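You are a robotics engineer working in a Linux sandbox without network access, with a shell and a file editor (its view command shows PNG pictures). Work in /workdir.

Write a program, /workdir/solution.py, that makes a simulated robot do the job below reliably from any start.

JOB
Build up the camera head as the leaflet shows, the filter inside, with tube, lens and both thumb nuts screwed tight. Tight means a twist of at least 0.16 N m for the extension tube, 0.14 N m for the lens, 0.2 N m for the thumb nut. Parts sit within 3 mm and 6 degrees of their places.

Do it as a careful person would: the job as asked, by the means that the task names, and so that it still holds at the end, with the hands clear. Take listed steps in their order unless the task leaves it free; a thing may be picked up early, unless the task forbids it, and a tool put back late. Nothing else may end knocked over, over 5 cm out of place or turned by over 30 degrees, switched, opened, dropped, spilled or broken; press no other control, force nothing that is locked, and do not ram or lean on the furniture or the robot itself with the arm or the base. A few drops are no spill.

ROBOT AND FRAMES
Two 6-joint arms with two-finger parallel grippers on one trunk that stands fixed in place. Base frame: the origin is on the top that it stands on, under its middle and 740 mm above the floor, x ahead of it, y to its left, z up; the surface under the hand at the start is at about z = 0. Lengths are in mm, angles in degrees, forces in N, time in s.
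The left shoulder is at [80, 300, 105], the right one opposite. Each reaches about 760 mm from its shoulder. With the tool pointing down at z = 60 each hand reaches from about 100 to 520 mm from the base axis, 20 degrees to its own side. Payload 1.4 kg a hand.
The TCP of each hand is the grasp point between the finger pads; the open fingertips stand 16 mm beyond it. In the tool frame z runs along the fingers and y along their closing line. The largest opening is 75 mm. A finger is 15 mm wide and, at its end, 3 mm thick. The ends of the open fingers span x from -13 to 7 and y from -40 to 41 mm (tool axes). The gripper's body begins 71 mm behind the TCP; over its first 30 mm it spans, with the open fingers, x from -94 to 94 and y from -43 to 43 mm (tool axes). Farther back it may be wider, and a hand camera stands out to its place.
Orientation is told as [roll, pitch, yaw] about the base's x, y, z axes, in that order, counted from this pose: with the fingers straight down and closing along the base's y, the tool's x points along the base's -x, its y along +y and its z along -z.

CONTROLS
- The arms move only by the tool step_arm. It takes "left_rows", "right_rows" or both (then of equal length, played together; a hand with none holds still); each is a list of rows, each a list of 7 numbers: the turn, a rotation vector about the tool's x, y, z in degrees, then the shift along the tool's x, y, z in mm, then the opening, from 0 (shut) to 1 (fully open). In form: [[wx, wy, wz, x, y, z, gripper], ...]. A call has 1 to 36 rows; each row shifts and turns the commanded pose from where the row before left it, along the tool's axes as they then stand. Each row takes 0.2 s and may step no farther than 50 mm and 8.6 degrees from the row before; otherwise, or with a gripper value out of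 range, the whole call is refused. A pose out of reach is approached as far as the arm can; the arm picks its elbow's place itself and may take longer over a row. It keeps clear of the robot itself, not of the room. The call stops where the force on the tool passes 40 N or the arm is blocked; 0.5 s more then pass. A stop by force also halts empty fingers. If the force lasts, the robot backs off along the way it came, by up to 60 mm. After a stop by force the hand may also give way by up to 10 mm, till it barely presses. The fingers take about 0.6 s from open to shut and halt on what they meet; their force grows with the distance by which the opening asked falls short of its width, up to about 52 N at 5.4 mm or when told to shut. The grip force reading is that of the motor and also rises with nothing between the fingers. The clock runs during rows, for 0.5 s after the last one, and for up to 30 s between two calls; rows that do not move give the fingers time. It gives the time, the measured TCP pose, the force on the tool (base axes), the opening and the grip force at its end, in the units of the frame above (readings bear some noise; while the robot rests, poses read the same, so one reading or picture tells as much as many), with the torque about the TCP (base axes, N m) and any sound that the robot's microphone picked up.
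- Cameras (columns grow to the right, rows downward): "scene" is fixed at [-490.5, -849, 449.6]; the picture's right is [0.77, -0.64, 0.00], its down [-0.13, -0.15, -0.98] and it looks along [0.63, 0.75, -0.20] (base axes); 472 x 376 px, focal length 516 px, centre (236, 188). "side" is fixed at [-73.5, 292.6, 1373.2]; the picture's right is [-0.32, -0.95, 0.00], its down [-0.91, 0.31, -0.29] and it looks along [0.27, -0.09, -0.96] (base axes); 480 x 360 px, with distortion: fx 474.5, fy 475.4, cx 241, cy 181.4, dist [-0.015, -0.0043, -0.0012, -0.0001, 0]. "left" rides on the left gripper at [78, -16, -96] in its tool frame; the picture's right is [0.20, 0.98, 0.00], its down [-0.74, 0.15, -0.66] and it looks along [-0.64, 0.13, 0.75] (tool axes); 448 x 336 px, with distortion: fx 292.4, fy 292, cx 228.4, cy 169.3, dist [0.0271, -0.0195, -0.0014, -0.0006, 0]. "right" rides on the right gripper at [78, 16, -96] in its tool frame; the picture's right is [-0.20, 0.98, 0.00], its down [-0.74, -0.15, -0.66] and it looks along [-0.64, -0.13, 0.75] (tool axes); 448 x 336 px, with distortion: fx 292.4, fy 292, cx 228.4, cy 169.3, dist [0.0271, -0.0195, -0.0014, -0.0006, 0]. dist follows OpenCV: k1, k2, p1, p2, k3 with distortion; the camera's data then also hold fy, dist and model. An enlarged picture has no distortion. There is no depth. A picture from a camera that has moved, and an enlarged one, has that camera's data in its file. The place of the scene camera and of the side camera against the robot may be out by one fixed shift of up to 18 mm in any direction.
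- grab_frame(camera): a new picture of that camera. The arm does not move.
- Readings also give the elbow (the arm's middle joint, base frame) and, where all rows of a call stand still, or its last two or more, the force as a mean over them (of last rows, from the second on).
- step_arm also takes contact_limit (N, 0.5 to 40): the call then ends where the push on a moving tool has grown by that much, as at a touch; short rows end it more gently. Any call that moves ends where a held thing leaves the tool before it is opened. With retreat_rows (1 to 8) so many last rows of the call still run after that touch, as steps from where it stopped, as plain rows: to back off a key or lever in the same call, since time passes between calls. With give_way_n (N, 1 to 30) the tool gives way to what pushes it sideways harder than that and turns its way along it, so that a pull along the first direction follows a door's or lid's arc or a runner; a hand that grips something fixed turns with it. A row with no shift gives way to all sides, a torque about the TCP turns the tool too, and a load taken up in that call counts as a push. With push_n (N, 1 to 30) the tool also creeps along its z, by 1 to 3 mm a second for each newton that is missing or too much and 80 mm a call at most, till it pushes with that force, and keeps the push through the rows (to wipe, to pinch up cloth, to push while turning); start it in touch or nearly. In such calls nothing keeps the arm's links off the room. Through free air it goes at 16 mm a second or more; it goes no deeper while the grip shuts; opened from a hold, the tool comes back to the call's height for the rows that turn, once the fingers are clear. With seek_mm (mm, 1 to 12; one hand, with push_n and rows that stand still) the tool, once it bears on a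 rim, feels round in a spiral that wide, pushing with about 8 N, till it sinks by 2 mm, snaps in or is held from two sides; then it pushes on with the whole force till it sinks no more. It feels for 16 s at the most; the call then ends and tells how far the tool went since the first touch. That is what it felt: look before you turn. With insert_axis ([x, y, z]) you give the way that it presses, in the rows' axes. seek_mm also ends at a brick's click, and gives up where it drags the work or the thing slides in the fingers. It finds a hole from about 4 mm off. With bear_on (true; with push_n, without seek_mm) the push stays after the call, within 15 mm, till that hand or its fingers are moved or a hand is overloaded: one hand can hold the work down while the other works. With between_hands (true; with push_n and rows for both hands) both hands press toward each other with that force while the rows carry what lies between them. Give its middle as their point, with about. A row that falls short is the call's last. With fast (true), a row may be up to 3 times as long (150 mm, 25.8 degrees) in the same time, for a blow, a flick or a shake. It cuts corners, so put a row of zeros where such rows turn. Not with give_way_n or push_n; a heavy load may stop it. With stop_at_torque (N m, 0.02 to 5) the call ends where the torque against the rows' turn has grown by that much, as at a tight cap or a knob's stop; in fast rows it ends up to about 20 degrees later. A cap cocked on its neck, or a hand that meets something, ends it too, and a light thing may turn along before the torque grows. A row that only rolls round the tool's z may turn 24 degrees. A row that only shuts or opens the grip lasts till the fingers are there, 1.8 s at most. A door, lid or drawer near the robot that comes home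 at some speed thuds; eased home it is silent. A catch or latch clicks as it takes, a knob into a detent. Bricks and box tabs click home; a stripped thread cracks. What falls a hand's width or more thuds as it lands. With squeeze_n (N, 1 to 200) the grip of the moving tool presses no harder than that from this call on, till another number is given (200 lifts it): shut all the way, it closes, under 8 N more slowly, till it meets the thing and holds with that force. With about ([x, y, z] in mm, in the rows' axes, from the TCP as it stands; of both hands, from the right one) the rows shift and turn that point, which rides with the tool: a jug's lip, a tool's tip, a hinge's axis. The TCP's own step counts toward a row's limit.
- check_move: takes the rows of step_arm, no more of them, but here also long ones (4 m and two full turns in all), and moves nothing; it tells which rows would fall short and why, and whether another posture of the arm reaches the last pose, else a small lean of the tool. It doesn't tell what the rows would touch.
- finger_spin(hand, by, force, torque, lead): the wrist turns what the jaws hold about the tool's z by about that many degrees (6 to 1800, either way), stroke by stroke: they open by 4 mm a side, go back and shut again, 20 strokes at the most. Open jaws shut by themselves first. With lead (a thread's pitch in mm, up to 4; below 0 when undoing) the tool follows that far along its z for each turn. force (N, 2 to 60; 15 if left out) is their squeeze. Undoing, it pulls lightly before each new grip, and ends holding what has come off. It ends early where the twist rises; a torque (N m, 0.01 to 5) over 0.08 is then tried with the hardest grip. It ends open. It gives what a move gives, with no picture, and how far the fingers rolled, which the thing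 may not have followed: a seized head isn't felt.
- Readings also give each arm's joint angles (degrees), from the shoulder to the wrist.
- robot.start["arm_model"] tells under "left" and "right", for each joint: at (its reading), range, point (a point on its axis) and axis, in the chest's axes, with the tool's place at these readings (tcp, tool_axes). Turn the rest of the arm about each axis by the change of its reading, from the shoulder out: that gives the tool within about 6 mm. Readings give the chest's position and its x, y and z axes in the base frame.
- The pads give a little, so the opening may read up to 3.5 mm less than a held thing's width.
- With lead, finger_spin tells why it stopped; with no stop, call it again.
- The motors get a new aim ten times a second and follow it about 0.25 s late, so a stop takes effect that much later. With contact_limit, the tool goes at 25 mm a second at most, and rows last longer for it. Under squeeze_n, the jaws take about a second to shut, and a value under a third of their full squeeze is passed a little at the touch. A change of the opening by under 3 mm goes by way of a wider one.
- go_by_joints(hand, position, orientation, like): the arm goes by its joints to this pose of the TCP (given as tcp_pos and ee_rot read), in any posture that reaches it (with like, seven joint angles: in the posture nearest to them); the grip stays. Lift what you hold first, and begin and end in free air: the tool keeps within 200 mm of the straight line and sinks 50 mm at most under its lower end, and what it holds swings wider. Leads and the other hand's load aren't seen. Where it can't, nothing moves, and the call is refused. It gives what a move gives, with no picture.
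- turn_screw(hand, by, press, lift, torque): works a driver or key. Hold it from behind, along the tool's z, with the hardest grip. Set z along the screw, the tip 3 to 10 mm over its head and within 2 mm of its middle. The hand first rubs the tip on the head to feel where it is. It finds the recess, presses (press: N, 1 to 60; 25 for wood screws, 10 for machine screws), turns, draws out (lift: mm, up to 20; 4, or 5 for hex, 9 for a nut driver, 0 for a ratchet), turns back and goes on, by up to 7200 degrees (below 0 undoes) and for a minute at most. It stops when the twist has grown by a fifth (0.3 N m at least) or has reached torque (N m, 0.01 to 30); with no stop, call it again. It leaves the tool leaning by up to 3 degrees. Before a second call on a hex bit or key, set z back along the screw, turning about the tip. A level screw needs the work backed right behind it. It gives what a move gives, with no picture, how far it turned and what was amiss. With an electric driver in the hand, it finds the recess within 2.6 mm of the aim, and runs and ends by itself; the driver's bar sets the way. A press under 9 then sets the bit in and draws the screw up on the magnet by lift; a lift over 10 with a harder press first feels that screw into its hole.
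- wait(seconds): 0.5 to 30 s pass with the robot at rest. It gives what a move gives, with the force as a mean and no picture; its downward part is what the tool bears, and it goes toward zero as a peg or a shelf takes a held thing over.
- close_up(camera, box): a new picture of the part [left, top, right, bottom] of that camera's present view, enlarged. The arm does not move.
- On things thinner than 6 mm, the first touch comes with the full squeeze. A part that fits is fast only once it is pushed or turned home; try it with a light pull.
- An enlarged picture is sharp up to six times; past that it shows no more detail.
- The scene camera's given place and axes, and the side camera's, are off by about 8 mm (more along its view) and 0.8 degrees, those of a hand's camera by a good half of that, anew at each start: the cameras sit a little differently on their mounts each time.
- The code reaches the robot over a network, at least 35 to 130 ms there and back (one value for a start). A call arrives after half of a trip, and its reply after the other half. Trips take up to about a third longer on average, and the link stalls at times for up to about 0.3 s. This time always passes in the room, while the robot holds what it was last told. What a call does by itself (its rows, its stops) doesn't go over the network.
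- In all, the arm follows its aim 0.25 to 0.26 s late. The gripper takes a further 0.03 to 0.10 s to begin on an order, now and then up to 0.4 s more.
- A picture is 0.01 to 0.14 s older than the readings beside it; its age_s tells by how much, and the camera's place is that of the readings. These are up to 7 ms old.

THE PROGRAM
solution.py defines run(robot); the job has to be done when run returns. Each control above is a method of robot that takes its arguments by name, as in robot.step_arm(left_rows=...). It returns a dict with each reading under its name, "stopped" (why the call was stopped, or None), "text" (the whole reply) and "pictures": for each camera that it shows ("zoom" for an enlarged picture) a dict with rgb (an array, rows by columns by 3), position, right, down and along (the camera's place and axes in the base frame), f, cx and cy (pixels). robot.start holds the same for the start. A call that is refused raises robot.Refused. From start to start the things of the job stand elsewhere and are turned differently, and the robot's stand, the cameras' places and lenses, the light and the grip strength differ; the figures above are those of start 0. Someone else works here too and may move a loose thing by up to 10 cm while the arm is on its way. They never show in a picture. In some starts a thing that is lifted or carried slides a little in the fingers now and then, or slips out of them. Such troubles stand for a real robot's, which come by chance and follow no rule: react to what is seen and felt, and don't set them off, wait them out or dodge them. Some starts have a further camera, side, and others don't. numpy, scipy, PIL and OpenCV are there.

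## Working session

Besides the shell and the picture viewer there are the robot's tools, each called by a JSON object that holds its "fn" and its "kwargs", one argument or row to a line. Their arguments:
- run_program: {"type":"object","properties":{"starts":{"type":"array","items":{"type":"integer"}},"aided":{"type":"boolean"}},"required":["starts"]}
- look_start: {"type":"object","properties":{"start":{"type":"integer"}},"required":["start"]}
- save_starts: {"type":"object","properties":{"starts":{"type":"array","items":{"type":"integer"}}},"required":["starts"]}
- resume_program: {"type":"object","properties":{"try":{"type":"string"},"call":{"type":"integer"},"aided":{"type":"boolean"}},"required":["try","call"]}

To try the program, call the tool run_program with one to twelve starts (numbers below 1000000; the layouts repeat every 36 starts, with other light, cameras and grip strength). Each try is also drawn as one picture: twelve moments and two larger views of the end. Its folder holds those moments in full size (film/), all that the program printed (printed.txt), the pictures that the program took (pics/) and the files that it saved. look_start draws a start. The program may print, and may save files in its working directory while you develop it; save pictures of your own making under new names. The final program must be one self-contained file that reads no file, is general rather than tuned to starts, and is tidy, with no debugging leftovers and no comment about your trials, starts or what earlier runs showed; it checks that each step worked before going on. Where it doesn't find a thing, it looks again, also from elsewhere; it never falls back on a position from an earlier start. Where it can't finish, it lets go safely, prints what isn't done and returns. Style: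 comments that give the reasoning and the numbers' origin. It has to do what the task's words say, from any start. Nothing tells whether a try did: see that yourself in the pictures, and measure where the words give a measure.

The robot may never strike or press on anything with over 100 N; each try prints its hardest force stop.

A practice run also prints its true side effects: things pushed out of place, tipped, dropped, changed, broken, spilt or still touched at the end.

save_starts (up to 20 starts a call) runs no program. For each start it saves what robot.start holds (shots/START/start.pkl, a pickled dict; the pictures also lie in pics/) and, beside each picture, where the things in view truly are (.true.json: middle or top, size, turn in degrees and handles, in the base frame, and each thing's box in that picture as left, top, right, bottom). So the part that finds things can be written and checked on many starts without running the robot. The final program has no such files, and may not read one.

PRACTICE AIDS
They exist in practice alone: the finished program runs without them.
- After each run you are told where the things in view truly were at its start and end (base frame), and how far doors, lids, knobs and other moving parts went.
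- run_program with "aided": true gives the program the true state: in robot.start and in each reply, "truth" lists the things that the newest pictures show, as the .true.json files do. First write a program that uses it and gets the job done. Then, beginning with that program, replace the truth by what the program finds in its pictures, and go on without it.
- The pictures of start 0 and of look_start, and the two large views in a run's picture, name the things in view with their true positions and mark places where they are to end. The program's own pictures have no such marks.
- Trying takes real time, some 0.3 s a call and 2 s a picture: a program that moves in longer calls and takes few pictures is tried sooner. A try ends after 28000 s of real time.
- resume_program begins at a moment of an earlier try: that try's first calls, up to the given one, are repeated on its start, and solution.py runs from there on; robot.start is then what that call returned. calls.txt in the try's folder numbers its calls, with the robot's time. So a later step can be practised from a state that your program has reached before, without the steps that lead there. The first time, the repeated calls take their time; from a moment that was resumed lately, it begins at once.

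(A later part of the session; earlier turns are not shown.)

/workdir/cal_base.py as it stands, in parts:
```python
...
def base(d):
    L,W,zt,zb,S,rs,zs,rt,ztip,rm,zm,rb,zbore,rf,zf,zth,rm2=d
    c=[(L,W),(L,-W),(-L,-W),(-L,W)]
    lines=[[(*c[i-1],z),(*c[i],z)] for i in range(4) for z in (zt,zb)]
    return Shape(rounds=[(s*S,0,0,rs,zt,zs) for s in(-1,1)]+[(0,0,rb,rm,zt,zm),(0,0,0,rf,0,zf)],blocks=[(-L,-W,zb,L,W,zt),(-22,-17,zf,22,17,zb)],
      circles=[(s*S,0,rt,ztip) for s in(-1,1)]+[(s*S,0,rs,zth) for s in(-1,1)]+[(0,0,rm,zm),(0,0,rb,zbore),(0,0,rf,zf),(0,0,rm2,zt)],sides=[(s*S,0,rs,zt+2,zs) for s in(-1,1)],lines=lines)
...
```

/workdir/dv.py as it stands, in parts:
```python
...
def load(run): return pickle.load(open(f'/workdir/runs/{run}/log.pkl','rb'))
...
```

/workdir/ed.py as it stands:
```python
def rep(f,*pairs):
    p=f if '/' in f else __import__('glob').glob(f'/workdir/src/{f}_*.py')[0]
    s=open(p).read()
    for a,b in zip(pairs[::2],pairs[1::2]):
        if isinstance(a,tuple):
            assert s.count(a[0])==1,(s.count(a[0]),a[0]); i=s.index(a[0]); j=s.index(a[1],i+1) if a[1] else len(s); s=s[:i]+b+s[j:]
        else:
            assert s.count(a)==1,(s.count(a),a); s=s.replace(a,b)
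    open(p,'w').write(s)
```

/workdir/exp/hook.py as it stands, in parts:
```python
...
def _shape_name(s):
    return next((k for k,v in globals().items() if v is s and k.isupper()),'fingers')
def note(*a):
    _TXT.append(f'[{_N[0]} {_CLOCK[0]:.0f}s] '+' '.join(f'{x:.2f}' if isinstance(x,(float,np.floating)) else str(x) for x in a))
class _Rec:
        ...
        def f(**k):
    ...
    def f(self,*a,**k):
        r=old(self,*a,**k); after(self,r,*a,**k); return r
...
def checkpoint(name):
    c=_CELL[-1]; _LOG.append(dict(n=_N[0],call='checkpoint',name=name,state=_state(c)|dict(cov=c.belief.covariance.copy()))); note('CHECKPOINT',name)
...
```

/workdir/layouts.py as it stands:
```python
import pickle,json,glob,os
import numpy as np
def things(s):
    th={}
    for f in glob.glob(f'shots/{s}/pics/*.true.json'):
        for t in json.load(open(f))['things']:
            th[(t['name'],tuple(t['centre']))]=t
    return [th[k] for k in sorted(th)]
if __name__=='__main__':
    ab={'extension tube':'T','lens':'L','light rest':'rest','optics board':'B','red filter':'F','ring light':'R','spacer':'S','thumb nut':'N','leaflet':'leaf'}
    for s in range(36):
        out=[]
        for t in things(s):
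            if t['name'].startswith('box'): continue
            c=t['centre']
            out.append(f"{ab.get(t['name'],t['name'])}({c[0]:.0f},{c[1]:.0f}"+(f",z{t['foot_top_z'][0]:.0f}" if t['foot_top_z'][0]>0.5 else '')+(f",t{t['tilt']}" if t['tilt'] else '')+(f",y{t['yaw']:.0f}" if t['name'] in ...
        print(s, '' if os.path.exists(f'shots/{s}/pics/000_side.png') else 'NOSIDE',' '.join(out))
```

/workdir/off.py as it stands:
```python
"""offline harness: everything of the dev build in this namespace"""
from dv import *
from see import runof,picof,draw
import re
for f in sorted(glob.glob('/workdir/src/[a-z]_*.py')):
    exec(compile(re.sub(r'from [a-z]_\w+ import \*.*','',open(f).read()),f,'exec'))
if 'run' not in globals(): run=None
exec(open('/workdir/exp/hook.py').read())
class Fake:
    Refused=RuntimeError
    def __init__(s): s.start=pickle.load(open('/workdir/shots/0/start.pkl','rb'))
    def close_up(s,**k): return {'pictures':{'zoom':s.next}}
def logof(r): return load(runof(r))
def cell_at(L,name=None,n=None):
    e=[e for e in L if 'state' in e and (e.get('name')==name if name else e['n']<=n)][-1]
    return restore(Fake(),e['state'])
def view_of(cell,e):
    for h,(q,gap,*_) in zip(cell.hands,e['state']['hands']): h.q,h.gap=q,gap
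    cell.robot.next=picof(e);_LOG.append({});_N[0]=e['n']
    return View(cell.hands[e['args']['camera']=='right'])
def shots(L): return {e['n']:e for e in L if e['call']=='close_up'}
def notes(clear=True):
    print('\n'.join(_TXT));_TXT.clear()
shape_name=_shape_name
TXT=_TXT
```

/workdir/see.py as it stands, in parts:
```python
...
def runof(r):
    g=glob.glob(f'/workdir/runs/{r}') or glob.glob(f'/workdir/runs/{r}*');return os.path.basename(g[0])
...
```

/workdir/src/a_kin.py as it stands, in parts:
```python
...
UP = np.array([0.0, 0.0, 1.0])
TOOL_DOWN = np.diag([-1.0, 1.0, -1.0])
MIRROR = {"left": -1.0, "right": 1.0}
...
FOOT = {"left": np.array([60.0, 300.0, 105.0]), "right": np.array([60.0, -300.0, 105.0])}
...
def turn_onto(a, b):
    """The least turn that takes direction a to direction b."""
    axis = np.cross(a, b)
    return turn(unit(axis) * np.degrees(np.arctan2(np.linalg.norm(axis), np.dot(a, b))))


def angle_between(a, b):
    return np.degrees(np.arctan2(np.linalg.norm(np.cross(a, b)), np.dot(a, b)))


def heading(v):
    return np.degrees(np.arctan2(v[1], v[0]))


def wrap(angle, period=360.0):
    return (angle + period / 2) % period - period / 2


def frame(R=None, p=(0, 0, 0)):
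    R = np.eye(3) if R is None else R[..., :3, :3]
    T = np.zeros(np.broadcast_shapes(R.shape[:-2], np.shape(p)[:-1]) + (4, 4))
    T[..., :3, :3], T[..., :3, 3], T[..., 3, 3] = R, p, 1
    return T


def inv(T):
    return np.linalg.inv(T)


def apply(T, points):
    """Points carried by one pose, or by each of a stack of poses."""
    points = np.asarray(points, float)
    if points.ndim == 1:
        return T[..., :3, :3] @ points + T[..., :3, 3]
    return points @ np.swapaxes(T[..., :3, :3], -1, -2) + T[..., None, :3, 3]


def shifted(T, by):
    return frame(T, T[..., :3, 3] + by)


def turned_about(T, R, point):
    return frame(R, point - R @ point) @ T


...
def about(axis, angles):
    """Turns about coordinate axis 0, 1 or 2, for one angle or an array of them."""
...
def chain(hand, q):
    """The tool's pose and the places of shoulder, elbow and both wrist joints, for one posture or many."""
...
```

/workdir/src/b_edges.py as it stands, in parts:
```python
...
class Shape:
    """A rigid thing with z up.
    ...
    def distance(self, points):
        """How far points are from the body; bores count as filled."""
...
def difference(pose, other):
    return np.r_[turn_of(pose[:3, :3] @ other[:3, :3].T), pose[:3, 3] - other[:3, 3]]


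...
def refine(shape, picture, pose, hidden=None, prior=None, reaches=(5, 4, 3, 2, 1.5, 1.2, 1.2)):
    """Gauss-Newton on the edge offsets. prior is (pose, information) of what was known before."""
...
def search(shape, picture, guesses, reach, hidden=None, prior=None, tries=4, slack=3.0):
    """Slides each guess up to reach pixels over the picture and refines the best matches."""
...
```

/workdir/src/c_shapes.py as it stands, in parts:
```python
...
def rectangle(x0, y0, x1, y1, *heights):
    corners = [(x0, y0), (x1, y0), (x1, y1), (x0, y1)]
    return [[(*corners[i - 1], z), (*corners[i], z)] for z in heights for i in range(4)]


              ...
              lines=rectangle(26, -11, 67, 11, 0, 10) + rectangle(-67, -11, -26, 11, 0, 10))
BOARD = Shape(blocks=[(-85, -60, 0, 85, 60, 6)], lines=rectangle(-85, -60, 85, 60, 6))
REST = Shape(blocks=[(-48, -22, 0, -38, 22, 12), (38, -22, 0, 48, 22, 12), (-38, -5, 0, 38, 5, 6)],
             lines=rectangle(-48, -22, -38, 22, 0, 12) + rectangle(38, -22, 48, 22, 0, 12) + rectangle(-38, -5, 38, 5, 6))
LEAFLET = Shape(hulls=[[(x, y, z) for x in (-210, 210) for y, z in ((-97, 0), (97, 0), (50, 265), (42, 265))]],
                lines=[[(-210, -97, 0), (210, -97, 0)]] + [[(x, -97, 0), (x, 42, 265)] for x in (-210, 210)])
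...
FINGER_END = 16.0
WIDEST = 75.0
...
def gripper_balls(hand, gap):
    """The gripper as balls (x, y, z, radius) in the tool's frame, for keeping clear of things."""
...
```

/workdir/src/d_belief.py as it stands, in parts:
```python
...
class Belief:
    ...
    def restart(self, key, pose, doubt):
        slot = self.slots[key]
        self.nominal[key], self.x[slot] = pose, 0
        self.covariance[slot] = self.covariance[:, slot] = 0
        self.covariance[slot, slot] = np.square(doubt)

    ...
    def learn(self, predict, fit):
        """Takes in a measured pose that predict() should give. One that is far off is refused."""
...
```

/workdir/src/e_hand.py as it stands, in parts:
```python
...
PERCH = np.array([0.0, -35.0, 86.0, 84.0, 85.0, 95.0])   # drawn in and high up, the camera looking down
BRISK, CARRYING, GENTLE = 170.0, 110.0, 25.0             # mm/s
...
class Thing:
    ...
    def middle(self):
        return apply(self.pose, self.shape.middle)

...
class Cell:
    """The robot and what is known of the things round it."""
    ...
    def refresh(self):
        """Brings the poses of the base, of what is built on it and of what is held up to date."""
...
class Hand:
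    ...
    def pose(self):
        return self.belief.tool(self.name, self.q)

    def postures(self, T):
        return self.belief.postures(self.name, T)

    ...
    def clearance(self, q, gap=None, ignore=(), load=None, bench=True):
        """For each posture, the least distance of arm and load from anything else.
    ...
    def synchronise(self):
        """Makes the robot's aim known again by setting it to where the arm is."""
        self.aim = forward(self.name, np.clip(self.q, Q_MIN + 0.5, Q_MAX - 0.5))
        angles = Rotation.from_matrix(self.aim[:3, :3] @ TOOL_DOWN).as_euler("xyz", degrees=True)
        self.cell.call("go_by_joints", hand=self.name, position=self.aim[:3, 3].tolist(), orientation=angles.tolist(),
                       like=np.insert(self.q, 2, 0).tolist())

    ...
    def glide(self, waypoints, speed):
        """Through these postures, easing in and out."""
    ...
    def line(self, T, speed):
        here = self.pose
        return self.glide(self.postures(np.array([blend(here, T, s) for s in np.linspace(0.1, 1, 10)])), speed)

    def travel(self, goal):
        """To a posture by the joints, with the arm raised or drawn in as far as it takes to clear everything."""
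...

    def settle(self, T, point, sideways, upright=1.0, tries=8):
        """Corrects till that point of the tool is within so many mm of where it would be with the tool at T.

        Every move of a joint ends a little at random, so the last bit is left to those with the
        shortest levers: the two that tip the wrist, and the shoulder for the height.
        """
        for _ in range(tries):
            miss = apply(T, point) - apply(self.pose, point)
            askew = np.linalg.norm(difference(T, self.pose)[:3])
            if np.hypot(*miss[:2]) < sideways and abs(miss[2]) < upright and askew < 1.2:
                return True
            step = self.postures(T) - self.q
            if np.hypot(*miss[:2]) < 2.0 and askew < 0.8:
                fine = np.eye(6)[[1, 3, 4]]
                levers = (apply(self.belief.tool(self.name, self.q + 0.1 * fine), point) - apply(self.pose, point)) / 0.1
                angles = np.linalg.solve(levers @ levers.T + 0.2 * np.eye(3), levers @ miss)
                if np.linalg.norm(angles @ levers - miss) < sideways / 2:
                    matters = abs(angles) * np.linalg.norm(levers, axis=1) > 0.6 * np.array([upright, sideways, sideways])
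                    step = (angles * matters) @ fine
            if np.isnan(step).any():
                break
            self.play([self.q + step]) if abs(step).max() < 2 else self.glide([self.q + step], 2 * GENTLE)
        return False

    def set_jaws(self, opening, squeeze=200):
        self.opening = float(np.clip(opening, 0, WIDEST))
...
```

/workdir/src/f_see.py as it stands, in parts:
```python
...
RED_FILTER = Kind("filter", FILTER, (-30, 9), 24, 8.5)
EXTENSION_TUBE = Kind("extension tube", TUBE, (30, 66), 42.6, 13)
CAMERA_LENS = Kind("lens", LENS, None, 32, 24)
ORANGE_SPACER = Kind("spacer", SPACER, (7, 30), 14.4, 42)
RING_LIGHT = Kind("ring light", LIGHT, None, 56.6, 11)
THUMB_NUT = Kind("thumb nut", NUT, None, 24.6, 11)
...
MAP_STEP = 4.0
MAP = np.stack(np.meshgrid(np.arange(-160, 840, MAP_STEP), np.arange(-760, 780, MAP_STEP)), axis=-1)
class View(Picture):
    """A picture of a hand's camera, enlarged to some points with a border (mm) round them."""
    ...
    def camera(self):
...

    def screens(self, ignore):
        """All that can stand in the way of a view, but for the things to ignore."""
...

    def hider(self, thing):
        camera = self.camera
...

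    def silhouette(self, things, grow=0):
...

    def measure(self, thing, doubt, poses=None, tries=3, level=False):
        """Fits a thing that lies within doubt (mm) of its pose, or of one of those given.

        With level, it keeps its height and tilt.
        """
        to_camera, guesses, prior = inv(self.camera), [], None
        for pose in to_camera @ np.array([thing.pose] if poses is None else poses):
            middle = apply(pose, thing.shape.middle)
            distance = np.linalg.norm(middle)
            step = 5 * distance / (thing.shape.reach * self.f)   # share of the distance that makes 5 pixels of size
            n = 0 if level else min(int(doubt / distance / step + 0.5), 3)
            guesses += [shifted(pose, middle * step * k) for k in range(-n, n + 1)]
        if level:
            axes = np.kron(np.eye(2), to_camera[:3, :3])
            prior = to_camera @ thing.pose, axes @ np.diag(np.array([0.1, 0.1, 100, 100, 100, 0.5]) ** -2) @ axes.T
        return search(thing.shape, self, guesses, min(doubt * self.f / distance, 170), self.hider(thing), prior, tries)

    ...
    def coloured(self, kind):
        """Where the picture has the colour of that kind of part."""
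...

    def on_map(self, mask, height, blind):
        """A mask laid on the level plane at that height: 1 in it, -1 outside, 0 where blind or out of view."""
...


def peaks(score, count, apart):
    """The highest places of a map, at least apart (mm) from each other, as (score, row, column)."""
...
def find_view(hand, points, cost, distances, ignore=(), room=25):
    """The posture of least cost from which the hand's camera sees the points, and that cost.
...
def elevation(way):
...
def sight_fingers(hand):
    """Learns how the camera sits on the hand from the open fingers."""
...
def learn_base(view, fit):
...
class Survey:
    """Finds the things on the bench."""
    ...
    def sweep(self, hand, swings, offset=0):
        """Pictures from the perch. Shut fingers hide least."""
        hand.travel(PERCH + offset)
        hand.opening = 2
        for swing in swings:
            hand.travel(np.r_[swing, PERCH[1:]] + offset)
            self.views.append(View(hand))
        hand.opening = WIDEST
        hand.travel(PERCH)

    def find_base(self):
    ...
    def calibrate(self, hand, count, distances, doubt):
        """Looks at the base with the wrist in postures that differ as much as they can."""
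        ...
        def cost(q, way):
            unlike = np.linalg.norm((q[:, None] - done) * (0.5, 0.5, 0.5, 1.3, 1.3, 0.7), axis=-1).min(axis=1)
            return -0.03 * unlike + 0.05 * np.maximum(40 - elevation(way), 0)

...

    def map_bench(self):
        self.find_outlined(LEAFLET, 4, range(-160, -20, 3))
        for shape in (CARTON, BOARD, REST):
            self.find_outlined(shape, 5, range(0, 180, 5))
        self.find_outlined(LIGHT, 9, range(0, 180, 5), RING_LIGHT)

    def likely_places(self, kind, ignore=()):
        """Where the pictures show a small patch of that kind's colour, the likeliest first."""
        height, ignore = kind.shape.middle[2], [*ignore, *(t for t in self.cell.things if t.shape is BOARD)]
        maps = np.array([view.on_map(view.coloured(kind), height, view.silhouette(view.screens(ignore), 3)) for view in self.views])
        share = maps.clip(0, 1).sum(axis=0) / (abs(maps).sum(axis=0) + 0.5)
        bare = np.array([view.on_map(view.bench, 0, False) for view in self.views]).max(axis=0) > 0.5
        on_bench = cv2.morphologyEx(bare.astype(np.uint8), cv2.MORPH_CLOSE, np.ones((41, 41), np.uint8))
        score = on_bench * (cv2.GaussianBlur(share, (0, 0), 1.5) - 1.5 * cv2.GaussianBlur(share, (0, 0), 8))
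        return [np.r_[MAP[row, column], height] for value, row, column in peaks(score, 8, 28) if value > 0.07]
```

View /workdir/v/a.png

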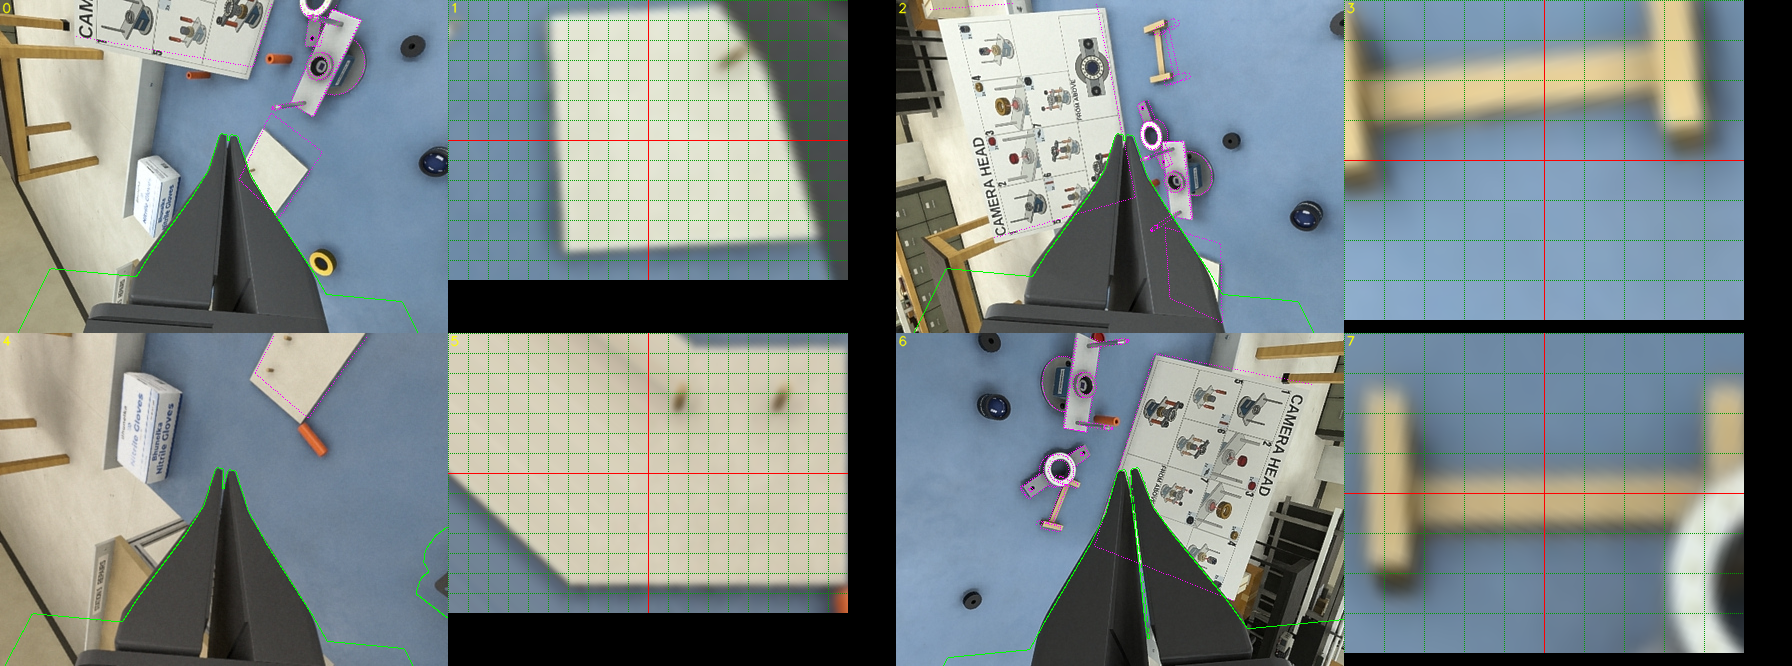

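```bash
cd /workdir && python3 - <<'E'
from ed import rep
rep('c',('BOARD = Shape(','LEAFLET ='),'''# The board's two pegs are given for either way round, as its outline does not tell which.
BOARD = Shape(rounds=[(s * x, -30 * s, 0, 3.5, 6, 22) for x in (0, 50) for s in (-1, 1)],
              blocks=[(-85, -60, 0, 85, 60, 6)], lines=rectangle(-85, -60, 85, 60, 6))
REST = Shape(blocks=[(-48, -22, 0, -36, 22, 12), (36, -22, 0, 48, 22, 12), (-36, -6, 0, 36, 6, 6)],
             lines=rectangle(-48, -22, -36, 22, 0, 12) + rectangle(36, -22, 48, 22, 0, 12) + rectangle(-38, -6, 38, 6, 4))
''')
rep('f','(0.5, 0.5, 0.5, 1.3, 1.3, 0.7)','(1.2, 1.5, 1.2, 1, 1, 0.4)',
('    def likely_places(',None),'''    def likely_places(self, kind, ignore=()):
        """Where the pictures show a small patch of that kind's colour, the likeliest first."""
        height, ignore = kind.shape.middle[2], [*ignore, *(t for t in self.cell.things if t.shape is BOARD)]
        maps = np.array([view.on_map(view.coloured(kind), height, view.silhouette(view.screens(ignore), 3)) for view in self.views])
        share = maps.clip(0, 1).sum(axis=0) / (abs(maps).sum(axis=0) + 0.5)
        bare = np.array([view.on_map(view.bench, 0, False) for view in self.views]).max(axis=0) > 0.5
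        on_bench = cv2.morphologyEx(bare.astype(np.uint8), cv2.MORPH_CLOSE, np.ones((41, 41), np.uint8))
        in_reach = np.min([np.linalg.norm(MAP - foot[:2], axis=-1) for foot in FOOT.values()], axis=0) < 660
        size = max(kind.width / 3, 6) / MAP_STEP
        score = on_bench * in_reach * (cv2.GaussianBlur(share, (0, 0), size) - 1.3 * cv2.GaussianBlur(share, (0, 0), 10))
        return [np.r_[MAP[row, column], height] for value, row, column in peaks(score, 8, 32) if value > 0.05]

    def inspect(self, kind, place):
        """Looks closely for a part of that kind within some centimetres of a place, standing or lying."""
        def cost(_, way):
            return abs(elevation(way) - 58) / 15

        points = place + np.array(list(product((-12, 12), (-12, 12), (-3, 8))))
        for hand in sorted(self.cell.hands, key=lambda hand: np.linalg.norm(place - FOOT[hand.name])):
            hand.other.park()
            q, _ = find_view(hand, points, cost, (220, 280, 350))
            if q is not None:
                hand.travel(q)
                return recognise(hand, kind, place)
        return None


def resting_poses(kind, place):
    """The ways a part can lie at a place: upright, upside down, leaning, on its side."""
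    turns = [np.eye(3), about(0, 180)] + [about(2, a) @ about(0, 16) for a in range(0, 360, 60)]
    if kind is RING_LIGHT:
        turns = [R @ about(2, a) for R in turns[:2] for a in range(0, 180, 5)]
    else:
        turns += [about(2, a) @ about(0, 90) for a in range(0, 360, 12)]
    lowest = [apply(frame(R), kind.shape.corners)[:, 2].min() for R in turns]
    return [frame(R, np.r_[(place - R @ kind.shape.middle)[:2], 2 - z]) for R, z in zip(turns, lowest)]


def convincing(view, kind, fit):
    """Whether a fit has that kind's edges and colour."""
    thing = Thing(kind.shape, view.camera @ fit.pose, kind)
    patch = view.silhouette([thing]) & ~view.silhouette(view.screens(view.hand.cell.things))
    colour = ~view.bench if kind is RING_LIGHT else view.coloured(kind)
    return fit.score > 0.5 and fit.count > 30 and patch.any() and colour[patch].mean() > 0.35


def recognise(hand, kind, place, spread=30):
    """The part of that kind that the hand's camera shows near a place, however it lies."""
    view = View(hand, [place], spread + kind.shape.reach)
    # The lens's glass is as large and nearly as dark as a nut, so the two have to compete.
    rivals = [CAMERA_LENS, THUMB_NUT] if kind is THUMB_NUT else [kind]
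    fits = {k: view.measure(Thing(k.shape, frame(p=place)), 3, resting_poses(k, place), 8, slide=spread + 15) for k in rivals}
    fit = fits[kind]
    if not convincing(view, kind, fit) or any(convincing(view, k, f) and f.count > fit.count for k, f in fits.items()):
        return None
    thing = Thing(kind.shape, view.camera @ fit.pose, kind)
    if not sight_part(hand, thing, 6):
        return None
    lowest = apply(thing.pose, kind.shape.corners)[:, 2].min()
    over_base = hand.cell.base.distance(thing.middle) < 40
    taken = any(other.kind and other.distance(thing.middle) < 0 for other in hand.cell.things)
    return thing if -9 < lowest < (135 if over_base else 17) and not taken else None


def sight_part(hand, thing, doubt):
    """Measures a loose part anew; False if it is not within doubt (mm) of where it was."""
    view = View(hand, apply(thing.pose, thing.shape.corners), doubt + 2)
    fit = view.measure(thing, doubt)
    if not convincing(view, thing.kind, fit):
        return False
    thing.pose = view.camera @ fit.pose
    return True
''','tries=3, level=False):','tries=3, level=False, slide=0):',
'''        With level, it keeps its height and tilt.
''','''        With level, it keeps its height and tilt. Across the view it may be farther off by slide (mm).
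''','''        return search(thing.shape, self, guesses, min(doubt * self.f / distance, 170), self.hider(thing), prior, tries)''',
'''        reach = min((doubt + slide) * self.f / distance, 170)
        return search(thing.shape, self, guesses, reach, self.hider(thing), prior, tries)''',
'''    def map_bench(self):
''','''    def map_bench(self):
        for view in self.views:
            learn_base(view, view.measure(self.cell.base, 12))
        self.cell.refresh()
''','''        hand.opening = WIDEST
        hand.travel(PERCH)
''','''        hand.opening = WIDEST
        hand.park()
''','''        hand.travel(PERCH)
        return good''','''        hand.park()
        return good''')
rep('e','''    def settle(self''','''    def park(self):
        if abs(self.q - PERCH).max() > 3:
            self.travel(PERCH)

    def settle(self''')
E
cat > src/g_plan.py <<'E'
from f_see import *  #DEV


# ----------------------------------------------------------------------------
# Choosing grips. A part is taken across its diameter. The tool may lean about
# the closing line, as the wrist can't hold it upright when it is high or far out.
# ----------------------------------------------------------------------------
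PAD = np.array([0.5, 0.0, 12.0])   # middle of the pads just behind the fingertips, in the tool's frame
SPINS = np.arange(0, 360, 10)
LEANS = np.arange(-5, 41, 5)
HOVER = 45.0


def grip(height, spin, lean):
    """The tool's pose in a part's frame, with the pads on its axis at that height."""
    R = about(2, spin) @ about(1, -np.asarray(lean)) @ TOOL_DOWN
    return frame(R, height * UP - R @ PAD)


def ease(hand, tools, lifts, gap, ignore=(), load=None):
    """How well the hand can stand at each tool pose and at these heights over it; below 0 if it can't.

    Clearance counts up to 12 mm, distance from the joint stops up to 15 degrees.
    """
    flat = tools.reshape(-1, 4, 4)
    q = np.array([hand.postures(shifted(flat, lift * UP)) for lift in lifts])
    margin = np.minimum(hand.margin(q), np.nan_to_num(q[..., 2]) - 22).min(axis=0)   # at 14 degrees the elbow is straight
    room, usable = np.full(len(flat), 12.0), margin > 2
    balls = gripper_balls(hand.name, round(gap))
    usable &= (apply(flat, balls[:, :3])[..., 2] - balls[:, 3] - 0.04 * (FINGER_END - balls[:, 2])).min(axis=1) > 1
    for at_lift in q:
        if usable.any():
            held = load and (load[0], np.broadcast_to(load[1], tools.shape).reshape(-1, 4, 4)[usable])
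            room[usable] = np.minimum(room[usable], hand.clearance(at_lift[usable], gap, ignore, held, bench=False))
            usable &= room > 1
    return np.where(usable, np.sqrt(room.clip(0, 12) / 12) + 0.5 * np.sqrt(margin.clip(0, 15) / 15), -9).reshape(tools.shape[:-2])


@dataclass
class Seat:
    """Where a part goes."""
    pose: np.ndarray   # in the camera base's frame
    entry: float       # how far over that pose it first meets its rim or stud
    mates: list        # what it may touch there


@dataclass
class Plan:
    hand: Hand
    grip: np.ndarray   # the tool in the part's frame
    opening: float
    end: np.ndarray    # the tool's pose where the part is let go
    worth: float


def ease_of_taking(hand, part, grips):
    """For each grip, its ease and the opening to come with; narrower where there's little room."""
    openings = np.minimum(part.kind.width + np.array([16, 8]), WIDEST)
    eases = np.array([ease(hand, part.pose @ grips, (0, 12, 26, HOVER), opening, [part]) - cost
                      for opening, cost in zip(openings, (0, 0.15))])
    return eases.max(axis=0), openings[eases.argmax(axis=0)]


def plan_move(hand, part, goal, lifts, mates=(), liking=None):
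    """The best way for that hand to bring an upright part to a pose, from these heights over it."""
    kind = part.kind
    grips = grip(kind.grip_height, SPINS, LEANS[:, None])
    taking, openings = ease_of_taking(hand, part, grips)
    if taking.max() < 0:
        return None
    putting = ease(hand, goal @ grips, lifts, kind.width + 8, [part])
    putting += 0 if liking is None else liking(goal @ grips)
    putting -= 0.008 * abs(LEANS[:, None])
    worth = taking[:, :, None] + putting[:, None, :]
    if kind is RING_LIGHT:   # it fits two ways round only, and is held best square to its arms
        worth -= 9 * ((SPINS[:, None] - SPINS) % 180 != 0) + 9 * (abs(wrap(SPINS, 180)) > 45) + 0.004 * abs(wrap(SPINS, 180))
    lean, take, put = np.unravel_index(worth.argmax(), worth.shape)
    if worth.max() < 0:
        return None
    return Plan(hand, grips[lean, take], openings[lean, take], goal @ grips[lean, put], worth.max())
E
cat > src/h_work.py <<'E'
from g_plan import *  #DEV


# ----------------------------------------------------------------------------
# Taking, carrying and fitting parts.
# ----------------------------------------------------------------------------
class Lost(Trouble):
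    """A part is not where it was."""


def unspun(pose, like):
    """A round part's pose, turned about its own axis to be as near as can be to another."""
    return frame(turn_onto(like[:3, 2], pose[:3, 2]) @ like[:3, :3], pose[:3, 3])


def take(part, plan):
    hand, kind = plan.hand, part.kind

    def look(doubt):
        before = part.pose
        if not sight_part(hand, part, doubt):
            raise Lost(f"the {kind.name} is not where it was")
        if kind is not RING_LIGHT:
            part.pose = unspun(part.pose, before)
        if angle_between(part.pose[:3, 2], UP) < 3:
            part.pose = turned_about(part.pose, turn_onto(part.pose[:3, 2], UP), apply(part.pose @ plan.grip, PAD))
        return part.pose @ plan.grip

    hand.other.park()
    hand.opening = WIDEST
    hand.travel(hand.postures(shifted(part.pose @ plan.grip, HOVER * UP)))
    tool = look(15)
    above = apply(part.pose, kind.shape.corners)[:, 2].max() + 10 - apply(tool, PAD)[2]
    hand.opening = plan.opening
    hand.line(shifted(tool, above * UP), 2 * GENTLE)
    tool = look(4)
    hand.settle(shifted(tool, above * UP), PAD, 1.5, 2.5)
    hand.line(shifted(tool, UP), GENTLE)
    tool = look(3)
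    hand.settle(tool, PAD, 0.8, 0.8)
    hand.set_jaws(0, 25)
    hand.load = part
    hand.belief.restart("held", inv(plan.grip), [2, 2, 2, 1.5, 1.5, 1.5])
    hand.line(shifted(tool, HOVER * UP), 2 * GENTLE)


def sight_load(viewer, holder, doubt=3.0):
    """Learns how the holder's load sits in its fingers."""
    part = holder.load
    view = View(viewer, apply(part.pose, part.shape.corners), doubt + 2)
    fit = view.measure(part, doubt)
    good = convincing(view, part.kind, fit) and view.belief.learn(lambda: inv(view.camera) @ holder.pose @ view.belief.pose("held"), fit)
    holder.cell.refresh()
    return good
E
cat > exp/ready.py <<'E'
def get_ready(cell):
    for hand in cell.hands:
        hand.glide([hand.q + (0, -3, -16, 6, 0, 0)], CARRYING)
        hand.synchronise()
        hand.glide([np.r_[hand.q[0], -20, 80, 84, 90, 0], PERCH], BRISK)
        note('fingers',sight_fingers(hand),cell.belief[hand.name,'mount'])
    survey=Survey(cell)
    for hand in cell.hands: survey.sweep(hand,(-35,0,35,70))
    note('base',survey.find_base())
    unknown=Thing(Shape(blocks=[(120,-900,0,900,900,110),(400,-900,0,900,900,250)]),frame())
    unknown.shape.hides=lambda p,*a: np.zeros(len(p),bool)
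    cell.things.append(unknown)
    for hand in cell.hands: note('cal',survey.calibrate(hand,7,(220,300,400,500),45),cell.belief[hand.name,'zero'],cell.belief[hand.name,'mount'],cell.belief[hand.name,'root'])
    cell.things.remove(unknown)
    survey.map_bench()
    checkpoint('mapped')
    for kind,n in ((EXTENSION_TUBE,1),(ORANGE_SPACER,2),(RED_FILTER,1),(CAMERA_LENS,1),(THUMB_NUT,2)):
        tried=[]
        while sum(t.kind is kind for t in cell.things)<n:
            P=[p for p in survey.likely_places(kind) if all(np.linalg.norm(p-t)>25 for t in tried)]
            note('PLACES',kind.name,[p[:2].tolist() for p in P])
            if not P: break
            tried.append(P[0]);t=survey.inspect(kind,P[0])
            if t: cell.things.append(t)
    for t in cell.things[3:]: note('THING',_shape_name(t.shape),t.middle,heading(t.pose[:3,0]),angle_between(t.pose[:3,2],UP))
    for h in cell.hands: h.park()
    checkpoint('found')
    return survey
E
cat > exp/e6.py <<'E'
def run(robot):
    get_ready(Cell(robot))
E
python3 build.py exp/ready.py exp/e6.py
```

```text
1336 lines
```

{"fn": "run_program", "kwargs": {
  "starts": [0,28,7],
  "aided": true
}}

```text
start 0: the program ran to its end; ended at 160 s after 81 calls; force stops 0; side effects: none; picture: runs/011_start0/film.png
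truly, at the start (base frame, mm): red filter middle [424.0, 453.0, 5.0], turned 92.0 degrees; ring light middle [384.0, -29.0, 8.0], turned 4.0 degrees; spacer middle [386.0, 175.0, 28.0], turned -169.0 degrees; spacer middle [289.0, 167.0, 28.0], turned -17.0 degrees; extension tube middle [182.0, 167.0, 9.0], turned -65.0 degrees; lens middle [492.0, 167.0, 19.0], turned 1.0 degrees; thumb nut middle [233.0, 32.0, 8.0], turned 79.0 degrees; thumb nut middle [300.0, 58.0, 8.0], turned 128.0 degrees; optics board middle [370.0, 320.0, 11.0], turned -90.0 degrees; light rest middle [361.0, -108.0, 6.0], turned -120.0 degrees; leaflet middle [646.0, 62.0, 133.0], turned -97.0 degrees
truly, at the end (base frame, mm): red filter middle [424.0, 453.0, 5.0], turned 92.0 degrees; ring light middle [384.0, -29.0, 8.0], turned 4.0 degrees; spacer middle [386.0, 175.0, 28.0], turned -169.0 degrees; spacer middle [289.0, 167.0, 28.0], turned -17.0 degrees; extension tube middle [182.0, 167.0, 9.0], turned -65.0 degrees; lens middle [492.0, 167.0, 19.0], turned 1.0 degrees; thumb nut middle [233.0, 32.0, 8.0], turned 79.0 degrees; thumb nut middle [300.0, 58.0, 8.0], turned 128.0 degrees; optics board middle [370.0, 320.0, 11.0], turned -90.0 degrees; light rest middle [361.0, -108.0, 6.0], turned -120.0 degrees
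[81 160s] end real 94.66 cpu 16.49

start 28: the program ran to its end; ended at 166 s after 82 calls; force stops 0; side effects: none; picture: runs/011_start28/film.png
truly, at the start (base frame, mm): red filter middle [476.0, 537.0, 8.0], turned -69.0 degrees; ring light middle [441.0, 175.0, 11.0], turned 109.0 degrees; spacer middle [632.0, 377.0, 28.0], turned 178.0 degrees; spacer middle [456.0, 273.0, 28.0], turned -16.0 degrees; extension tube middle [222.0, 555.0, 9.0], turned 36.0 degrees; lens middle [186.0, 295.0, 19.0], turned 137.0 degrees; thumb nut middle [289.0, 191.0, 8.0], turned 85.0 degrees; thumb nut middle [147.0, 59.0, 8.0], turned 32.0 degrees; optics board middle [401.0, 497.0, 11.0], turned -97.0 degrees; leaflet middle [620.0, 129.0, 133.0], turned -89.0 degrees; light rest middle [410.0, 30.0, 6.0], turned -90.0 degrees
truly, at the end (base frame, mm): red filter middle [476.0, 537.0, 8.0], turned -69.0 degrees; ring light middle [441.0, 175.0, 11.0], turned 109.0 degrees; spacer middle [632.0, 377.0, 28.0], turned 178.0 degrees; spacer middle [456.0, 273.0, 28.0], turned -16.0 degrees; extension tube middle [222.0, 555.0, 9.0], turned 36.0 degrees; lens middle [186.0, 295.0, 19.0], turned 137.0 degrees; thumb nut middle [289.0, 191.0, 8.0], turned 85.0 degrees; thumb nut middle [147.0, 59.0, 8.0], turned 32.0 degrees
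[82 166s] end real 96.88 cpu 19.56

start 7: the program ran to its end; ended at 201 s after 100 calls; force stops 0; side effects: none; picture: runs/011_start7/film.png
truly, at the start (base frame, mm): red filter middle [423.0, 39.0, 5.0], turned 172.0 degrees; ring light middle [374.0, -187.0, 15.0], turned -143.0 degrees; spacer middle [450.0, -90.0, 28.0], turned 97.0 degrees; spacer middle [342.0, 312.0, 7.0], turned 71.0 degrees; extension tube middle [210.0, 115.0, 9.0], turned 78.0 degrees; lens middle [254.0, -108.0, 19.0], turned -144.0 degrees; thumb nut middle [246.0, -27.0, 8.0], turned -138.0 degrees; thumb nut middle [253.0, -404.0, 8.0], turned -133.0 degrees; light rest middle [393.0, -250.0, 6.0], turned -106.0 degrees; optics board middle [417.0, 207.0, 11.0], turned -100.0 degrees; leaflet middle [629.0, -162.0, 133.0], turned -102.0 degrees; box of nitrile gloves middle [690.0, 480.0, 33.0], turned -86.0 degrees
truly, at the end (base frame, mm): red filter middle [423.0, 39.0, 5.0], turned 172.0 degrees; ring light middle [374.0, -187.0, 15.0], turned -143.0 degrees; spacer middle [450.0, -90.0, 28.0], turned 97.0 degrees; spacer middle [342.0, 312.0, 7.0], turned 71.0 degrees; extension tube middle [210.0, 115.0, 9.0], turned 78.0 degrees; lens middle [254.0, -108.0, 19.0], turned -144.0 degrees; thumb nut middle [246.0, -27.0, 8.0], turned -138.0 degrees; thumb nut middle [253.0, -404.0, 8.0], turned -133.0 degrees; light rest middle [393.0, -250.0, 6.0], turned -106.0 degrees; optics board middle [417.0, 207.0, 11.0], turned -100.0 degrees
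[100 201s] end real 116.08 cpu 24.06
```

```bash
cd /workdir && for r in runs/011*; do echo $r; grep -E "chi" $r/notes.txt | awk '{printf "%s/%s ",$7,$NF}'; echo; grep -E " cal |THING|PLACES" $r/notes.txt | cut -c10-150; done
```

```text
runs/011_start0
chi/6 -0.34/3 0.78/1 0.85/3 0.78/3 0.83/3 0.87/1 0.82/2 0.85/3 0.78/1 0.85/6 0.88/6 0.87/1 0.87/6 0.84/4 0.82/2 0.88/3 0.78/2 
cal True [-0.01 -0.15  0.27  0.76 -1.66 -2.68] [-0.11  0.55 -0.37 -6.3   3.9   7.37] [ 0.48 -0.16  0.    0.01  0.   -0.28]
 cal True [ 1.22  0.16 -0.64 -3.46 -1.87  2.13] [ 0.21 -0.08  0.06  6.95  3.45 -3.98] [-0.3  -0.2   0.   -0.39 -1.42  0.32]
 PLACES extension tube [[184.0, 168.0], [200.0, 196.0]]
 PLACES spacer [[296.0, 176.0], [380.0, 188.0], [272.0, 152.0], [412.0, 192.0]]
 PLACES spacer [[380.0, 188.0], [412.0, 192.0]]
 PLACES filter [[412.0, 468.0]]
 PLACES lens [[496.0, 180.0], [296.0, 68.0], [232.0, 36.0], [356.0, 168.0], [468.0, 164.0], [524.0, 196.0], [588.0, 572.0], [588.0, 536.0]]
 PLACES thumb nut [[304.0, 68.0], [240.0, 36.0], [368.0, 172.0], [604.0, 588.0], [604.0, 544.0], [600.0, 660.0]]
 PLACES thumb nut [[240.0, 36.0], [368.0, 172.0], [604.0, 588.0], [604.0, 544.0], [600.0, 660.0]]
 THING BASE [374.56 112.35  65.  ] 91.87 0.00
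 THING LEAFLET [655.19  76.33 132.5 ] -94.59 0.00
 THING BOARD [362.05 319.19  10.79] 92.80 0.03
 THING REST [367.65 -96.49   5.99] 63.08 0.00
 THING LIGHT [388.37 -13.56  12.36] 5.70 1.57
 THING TUBE [178.89 171.39  15.7 ] -179.00 0.12
 THING SPACER [286.84 175.21  34.34] 0.50 178.38
 THING SPACER [383.44 191.24  34.07] 0.75 176.90
 THING FILTER [411.75 469.66  10.18] -179.75 0.91
 THING LENS [492.57 183.46  17.32] 0.37 1.06
 THING NUT [301.59  69.2   12.34] 120.62 0.49
 THING NUT [235.84  40.86  13.1 ] -179.56 0.43
runs/011_start28
chi/4 0.41/2 0.80/1 0.85/5 0.86/1 0.89/3 0.85/4 0.87/2 0.88/2 0.85/3 0.90/5 0.85/7 0.89/3 0.92/6 0.88/4 0.92/4 0.92/4 0.80/2 0.77/3 0.73/58 
cal True [-0.01  0.   -0.08 -2.03  1.6   0.88] [-0.23  0.85  0.36  0.8  -0.97 -0.52] [-0.13 -0.34  0.   -0.01 -0.01 -0.35]
 cal True [ 1.45  0.66 -0.5  -5.37 -1.25  0.41] [-0.03 -0.01 -0.4   0.73  1.91 -1.79] [-0.57 -0.52  0.   -0.24 -1.1   2.26]
 PLACES extension tube [[224.0, 560.0], [208.0, 588.0]]
 PLACES spacer [[472.0, 292.0], [444.0, 276.0], [656.0, 412.0], [620.0, 396.0], [440.0, 508.0]]
 PLACES spacer [[656.0, 412.0], [620.0, 396.0], [440.0, 508.0]]
 PLACES filter [[476.0, 548.0]]
 PLACES lens [[196.0, 304.0], [296.0, 200.0], [164.0, 64.0], [180.0, 276.0], [32.0, 56.0], [60.0, -20.0]]
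 PLACES thumb nut [[304.0, 200.0], [168.0, 64.0], [64.0, -16.0], [32.0, 56.0], [52.0, 28.0], [372.0, 312.0]]
 PLACES thumb nut [[168.0, 64.0], [64.0, -16.0], [32.0, 56.0], [52.0, 28.0], [372.0, 308.0]]
 PLACES thumb nut [[64.0, -16.0], [32.0, 56.0], [52.0, 28.0], [372.0, 308.0]]
 PLACES thumb nut [[32.0, 56.0], [52.0, 28.0], [372.0, 308.0]]
 PLACES thumb nut [[52.0, 28.0], [372.0, 308.0]]
 PLACES thumb nut [[372.0, 308.0]]
 PLACES thumb nut []
 THING BASE [380.64 262.38  65.  ] 91.69 0.00
 THING LEAFLET [648.86 157.99 132.49] -85.52 0.02
 THING BOARD [397.63 500.28  10.78] 86.21 0.03
 THING REST [425.72  44.95   5.98] 91.84 0.00
 THING LIGHT [452.69 189.19   9.85] 110.55 6.05
 THING TUBE [223.15 560.43  16.64] -60.02 1.25
 THING SPACER [463.43 282.72  37.46] 0.15 2.02
 THING SPACER [636.19 397.55  36.38] -0.48 177.72
 THING FILTER [476.71 552.39  13.15] 62.30 17.68
 THING LENS [191.89 299.27  28.66] -0.10 174.83
runs/011_start7
chi/2 -0.07/9 0.73/1 0.85/1 0.83/5 0.89/1 0.84/0 0.83/2 0.87/4 0.89/3 0.90/4 0.91/8 0.91/6 0.89/5 0.89/8 0.87/1 0.93/2 0.77/10 0.71/6 
cal True [-0.38  0.23  0.25  1.31  0.96  1.4 ] [-0.19  0.44 -0.11  0.15  0.24  3.56] [ 0.51 -0.46  0.    0.05  0.01 -0.36]
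 cal True [ 1.15 -0.46  0.5  -1.16  1.42 -1.38] [-0.39  0.74 -0.13 -1.65 -5.03  5.96] [-0.46 -0.26  0.   -0.15  1.42 -0.64]
 PLACES extension tube [[208.0, 116.0], [240.0, 120.0]]
 PLACES spacer [[456.0, -88.0], [332.0, 304.0], [300.0, 312.0], [424.0, -84.0]]
 PLACES spacer [[336.0, 304.0], [304.0, 312.0], [312.0, 280.0]]
 PLACES filter [[420.0, 44.0]]
 PLACES lens [[252.0, -104.0], [256.0, -400.0], [236.0, -24.0], [352.0, 4.0], [588.0, 396.0], [580.0, 504.0], [584.0, 444.0], [592.0, 364.0]]
 PLACES thumb nut [[244.0, -28.0], [256.0, -404.0], [360.0, 4.0], [608.0, 412.0], [596.0, 532.0], [600.0, 460.0], [612.0, 380.0], [600.0, 500
 PLACES thumb nut [[256.0, -404.0], [360.0, 4.0], [608.0, 412.0], [596.0, 532.0], [600.0, 460.0], [612.0, 380.0], [600.0, 500.0], [364.0, -14
 PLACES thumb nut [[360.0, 4.0], [608.0, 412.0], [596.0, 532.0], [600.0, 460.0], [612.0, 380.0], [600.0, 500.0], [364.0, -144.0]]
 PLACES thumb nut [[608.0, 412.0], [596.0, 532.0], [600.0, 460.0], [612.0, 380.0], [600.0, 500.0], [364.0, -144.0]]
 PLACES thumb nut [[596.0, 532.0], [600.0, 460.0], [612.0, 380.0], [600.0, 500.0], [364.0, -144.0]]
 PLACES thumb nut [[600.0, 460.0], [612.0, 380.0], [600.0, 500.0], [364.0, -144.0]]
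 PLACES thumb nut [[612.0, 380.0], [600.0, 500.0], [364.0, -144.0]]
 PLACES thumb nut [[600.0, 500.0], [364.0, -144.0]]
 PLACES thumb nut [[364.0, -144.0]]
 PLACES thumb nut []
 THING BASE [370. -47.  65.] 90.67 0.00
 THING LEAFLET [ 634.35 -152.31  132.34] -101.77 0.03
 THING BOARD [415.72 214.72  10.85] 81.21 0.03
 THING REST [ 397.68 -248.58    5.99] 74.19 0.00
 THING LIGHT [ 375.64 -185.29   11.93] 37.66 16.52
 THING TUBE [201.77 115.28  15.68] -59.92 0.21
 THING SPACER [446.35 -83.08  37.51] 0.03 178.05
 THING SPACER [333.6  309.84  18.88] -109.31 91.16
 THING FILTER [418.5   41.09   8.11] 59.59 0.30
 THING LENS [ 250.15 -104.95   23.75] -0.21 178.86
 THING NUT [241.37 -24.41  12.63] 60.39 0.41
```

```bash
cd /workdir && cat > ba.py <<'E'
from off import *
from scipy.optimize import least_squares
from layouts import things
TR={'FILTER':'red filter','TUBE':'extension tube','LENS':'lens','SPACER':'spacer','NUT':'thumb nut','LIGHT':'ring light','BOARD':'optics board'}
names=['BASE']+list(TR)
runs=sys.argv[1:];obs=[];cells=[]
for k,r in enumerate(runs):
    L=logof(r);cell=cell_at(L,'found');cells.append(cell);th=things(int(runof(r).split('start')[1])%36)
    nf=[e['n'] for e in L if e.get('name')=='found'][0]
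    for n,e in shots(L).items():
        if n>nf: break
        h=e['args']['camera'];q=e['state']['hands'][h=='right'][0];best={}
        for f in e['fits']:
            if f[0] in names and f[2]>max(0.62,best.get(f[0],(0,0,0))[2]): best[f[0]]=f
        for name,pose,score,count,info in best.values():
            P=cell.belief.camera(h,q)@pose;sh=globals()[name];mid=apply(P,sh.middle);c=None
            if name!='BASE':
                c=min((np.array(t['centre']) for t in th if t['name']==TR[name]),key=lambda c:np.linalg.norm(c-mid))
                if np.linalg.norm(c-mid)>35: continue
                if name=='BOARD':
                    v=view_of(cell,e);f=refine(BOARD,v,pose,v.hider(cell.things[[t.shape for t in cell.things].index(BOARD)]));pose,info=f.pose,f.information
                if abs(c[2]-sh.middle[2])<0.8: c[2]=sh.middle[2]
            C=inv(info+1e-3*np.eye(6))
            if name=='BASE': W=np.linalg.cholesky(inv(C+np.diag([.15]*3+[1.]*3)**2)).T
            else:
                J=np.c_[np.radians(np.cross(np.eye(3),pose[:3,:3]@sh.middle)).T,np.eye(3)];W=np.linalg.cholesky(inv(J@C@J.T+np.eye(3)*1.2**2)).T
            obs.append((k,h,q,name,pose,c,W,n))
print(len(obs))
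def res(p,show=False):
    sc=dict(zip(names,1+p[:8]/100));out=[p[:8]/5,p[8:12]/3];
    for k,cell in enumerate(cells):
        b=cell.belief;x=p[12+39*k:12+39*(k+1)];b.x[:]=0;b.x[:18]=x[:18];b.x[24:42]=x[18:36];b.x[50:53]=x[36:];b.x[53]=p[8]
        out.append(x[:36]/np.array([1,1,.05,8,8,8,1.5,1,1,3,3,3,.4,.4,.4,5,5,5]*2))
        out.append((x[12:18]-M0[k][0])/[.3,.3,.3,.7,.7,.7]);out.append((x[30:36]-M0[k][1])/[.3,.3,.3,.7,.7,.7])
    for k,h,q,name,pose,c,W,n in obs:
        b=cells[k].belief
        T,pl=chain(h,q);rad=np.hypot(*(pl[2]-FOOT[h])[:2])/300
        C=inv(b.camera(h,q+[0,p[9]*rad,p[10]*np.sin(np.radians(q[1]+q[2]-14)),p[11]*np.sin(np.radians(q[1:4].sum())),0,0]));pose=frame(pose,pose[:3,3]*sc[name])
        d=difference(pose,C@b.pose('base')) if name=='BASE' else apply(pose,globals()[name].middle*sc[name])-apply(C,c)
        out.append(W@d)
        if show and np.linalg.norm(W@d)>3: print(k,n,h,name,d)
    return np.concatenate(out)
M0=[[c.belief[h,'mount'].copy() for h in MIRROR] for c in cells]
p=np.r_[np.zeros(12),np.concatenate([np.r_[c.belief.x[:18],c.belief.x[24:42],c.belief.x[50:53]] for c in cells])]
s=least_squares(res,p,loss='soft_l1',max_nfev=12);p=s.x;res(p,True);sd=np.sqrt(np.diag(inv(s.jac.T@s.jac)))
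print('rms',np.sqrt(np.mean(s.fun**2)),dict(zip(names,p[:8].round(2).tolist())),'z,sag',p[8:12],sd[:12])
for k in range(len(cells)):
    x=p[12+39*k:12+39*(k+1)];print(x[:12],x[12:18]-M0[k][0]);print(x[18:30],x[30:36]-M0[k][1]);B=cells[k].belief.pose('base');print(B[:3,3],heading(B[:3,0]))
print(sd[12:24])
E
time python3 ba.py 011_start0 011_start28 011_start7
```

```text
108
0 27 right BASE [ 0.25  1.58 -1.16  2.87  3.66 11.06]
0 27 right BOARD [-3.22  7.81 -2.93]
0 58 right BASE [ 0.21  0.08 -0.34 -1.19 -0.97 -1.06]
0 76 left NUT [ 0.22 -1.36  5.09]
1 27 right BASE [-0.89  1.07 -1.86  0.23 10.   14.68]
1 27 right BOARD [-10.53  12.41   5.74]
1 27 right LIGHT [ 0.94 12.12  0.91]
1 34 left BASE [ 0.36  0.53 -0.01  2.38 -1.94 -0.01]
1 56 right BASE [ 0.31  0.06 -0.3  -1.82 -1.96 -1.36]
1 58 right BASE [ 0.11  0.16 -0.3   0.42 -2.57 -0.86]
2 27 right BASE [  0.77 -10.83   2.    -4.7   -2.59 -21.54]
2 70 left SPACER [ 0.25 -1.59  6.71]
2 71 left SPACER [-0.91  0.85 -6.13]
rms 1.0870940809675034 {'BASE': 0.02, 'FILTER': 0.99, 'TUBE': 2.95, 'LENS': 2.32, 'SPACER': 2.11, 'NUT': 0.93, 'LIGHT': -0.74, 'BOARD': -0.19} z,sag [-1.46  0.48  1.11  0.47] [0.2  0.57 0.5  0.59 0.49 0.56 0.71 0.42 1.   0.09 0.19 0.13]
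[ 0.39 -0.24  0.    6.14 -1.9  -1.26 -0.73 -0.63 -0.39  0.54 -1.63 -2.58] [-0.04 -0.05  0.05  0.13  0.25 -0.13]
[ -0.5   -0.19  -0.   -12.55  -5.    -0.47  -0.33  -0.54  -1.44  -3.81  -1.95   2.28] [ 0.   -0.   -0.   -0.17 -0.1  -0.02]
[372.79 100.1   -1.46] 90.20236743975705
[-0.06 -0.51 -0.   -6.51 -1.24 -0.35  0.38 -0.36 -0.55 -2.45  1.69  1.16] [ 0.08 -0.11 -0.13  0.28 -0.03  0.24]
[ -1.16  -0.84   0.   -14.09  -7.01   4.4    0.61  -0.14  -0.55  -6.63  -1.64   0.73] [-0.07 -0.03  0.18  0.22 -0.08 -0.91]
[371.92 250.99  -1.46] 90.62831162309159
[ 0.36 -0.61 -0.    7.46 -1.77 -2.38  0.04 -0.32 -0.66  1.25  1.01  1.54] [-0.08 -0.03  0.01 -0.2   0.08 -0.08]
[-0.2  -0.34  0.   -0.73  3.79 -1.22  0.22 -0.87 -0.11 -1.52  1.28 -1.77] [ 0.21  0.01  0.04 -0.27  0.05  0.08]
[372.25 -49.8   -1.46] 90.09580981535385
[0.13 0.19 0.05 0.9  0.9  1.49 0.18 0.28 0.36 0.25 0.09 0.29]
real	0m29.562s
user	0m30.652s
sys	0m0.072s
```

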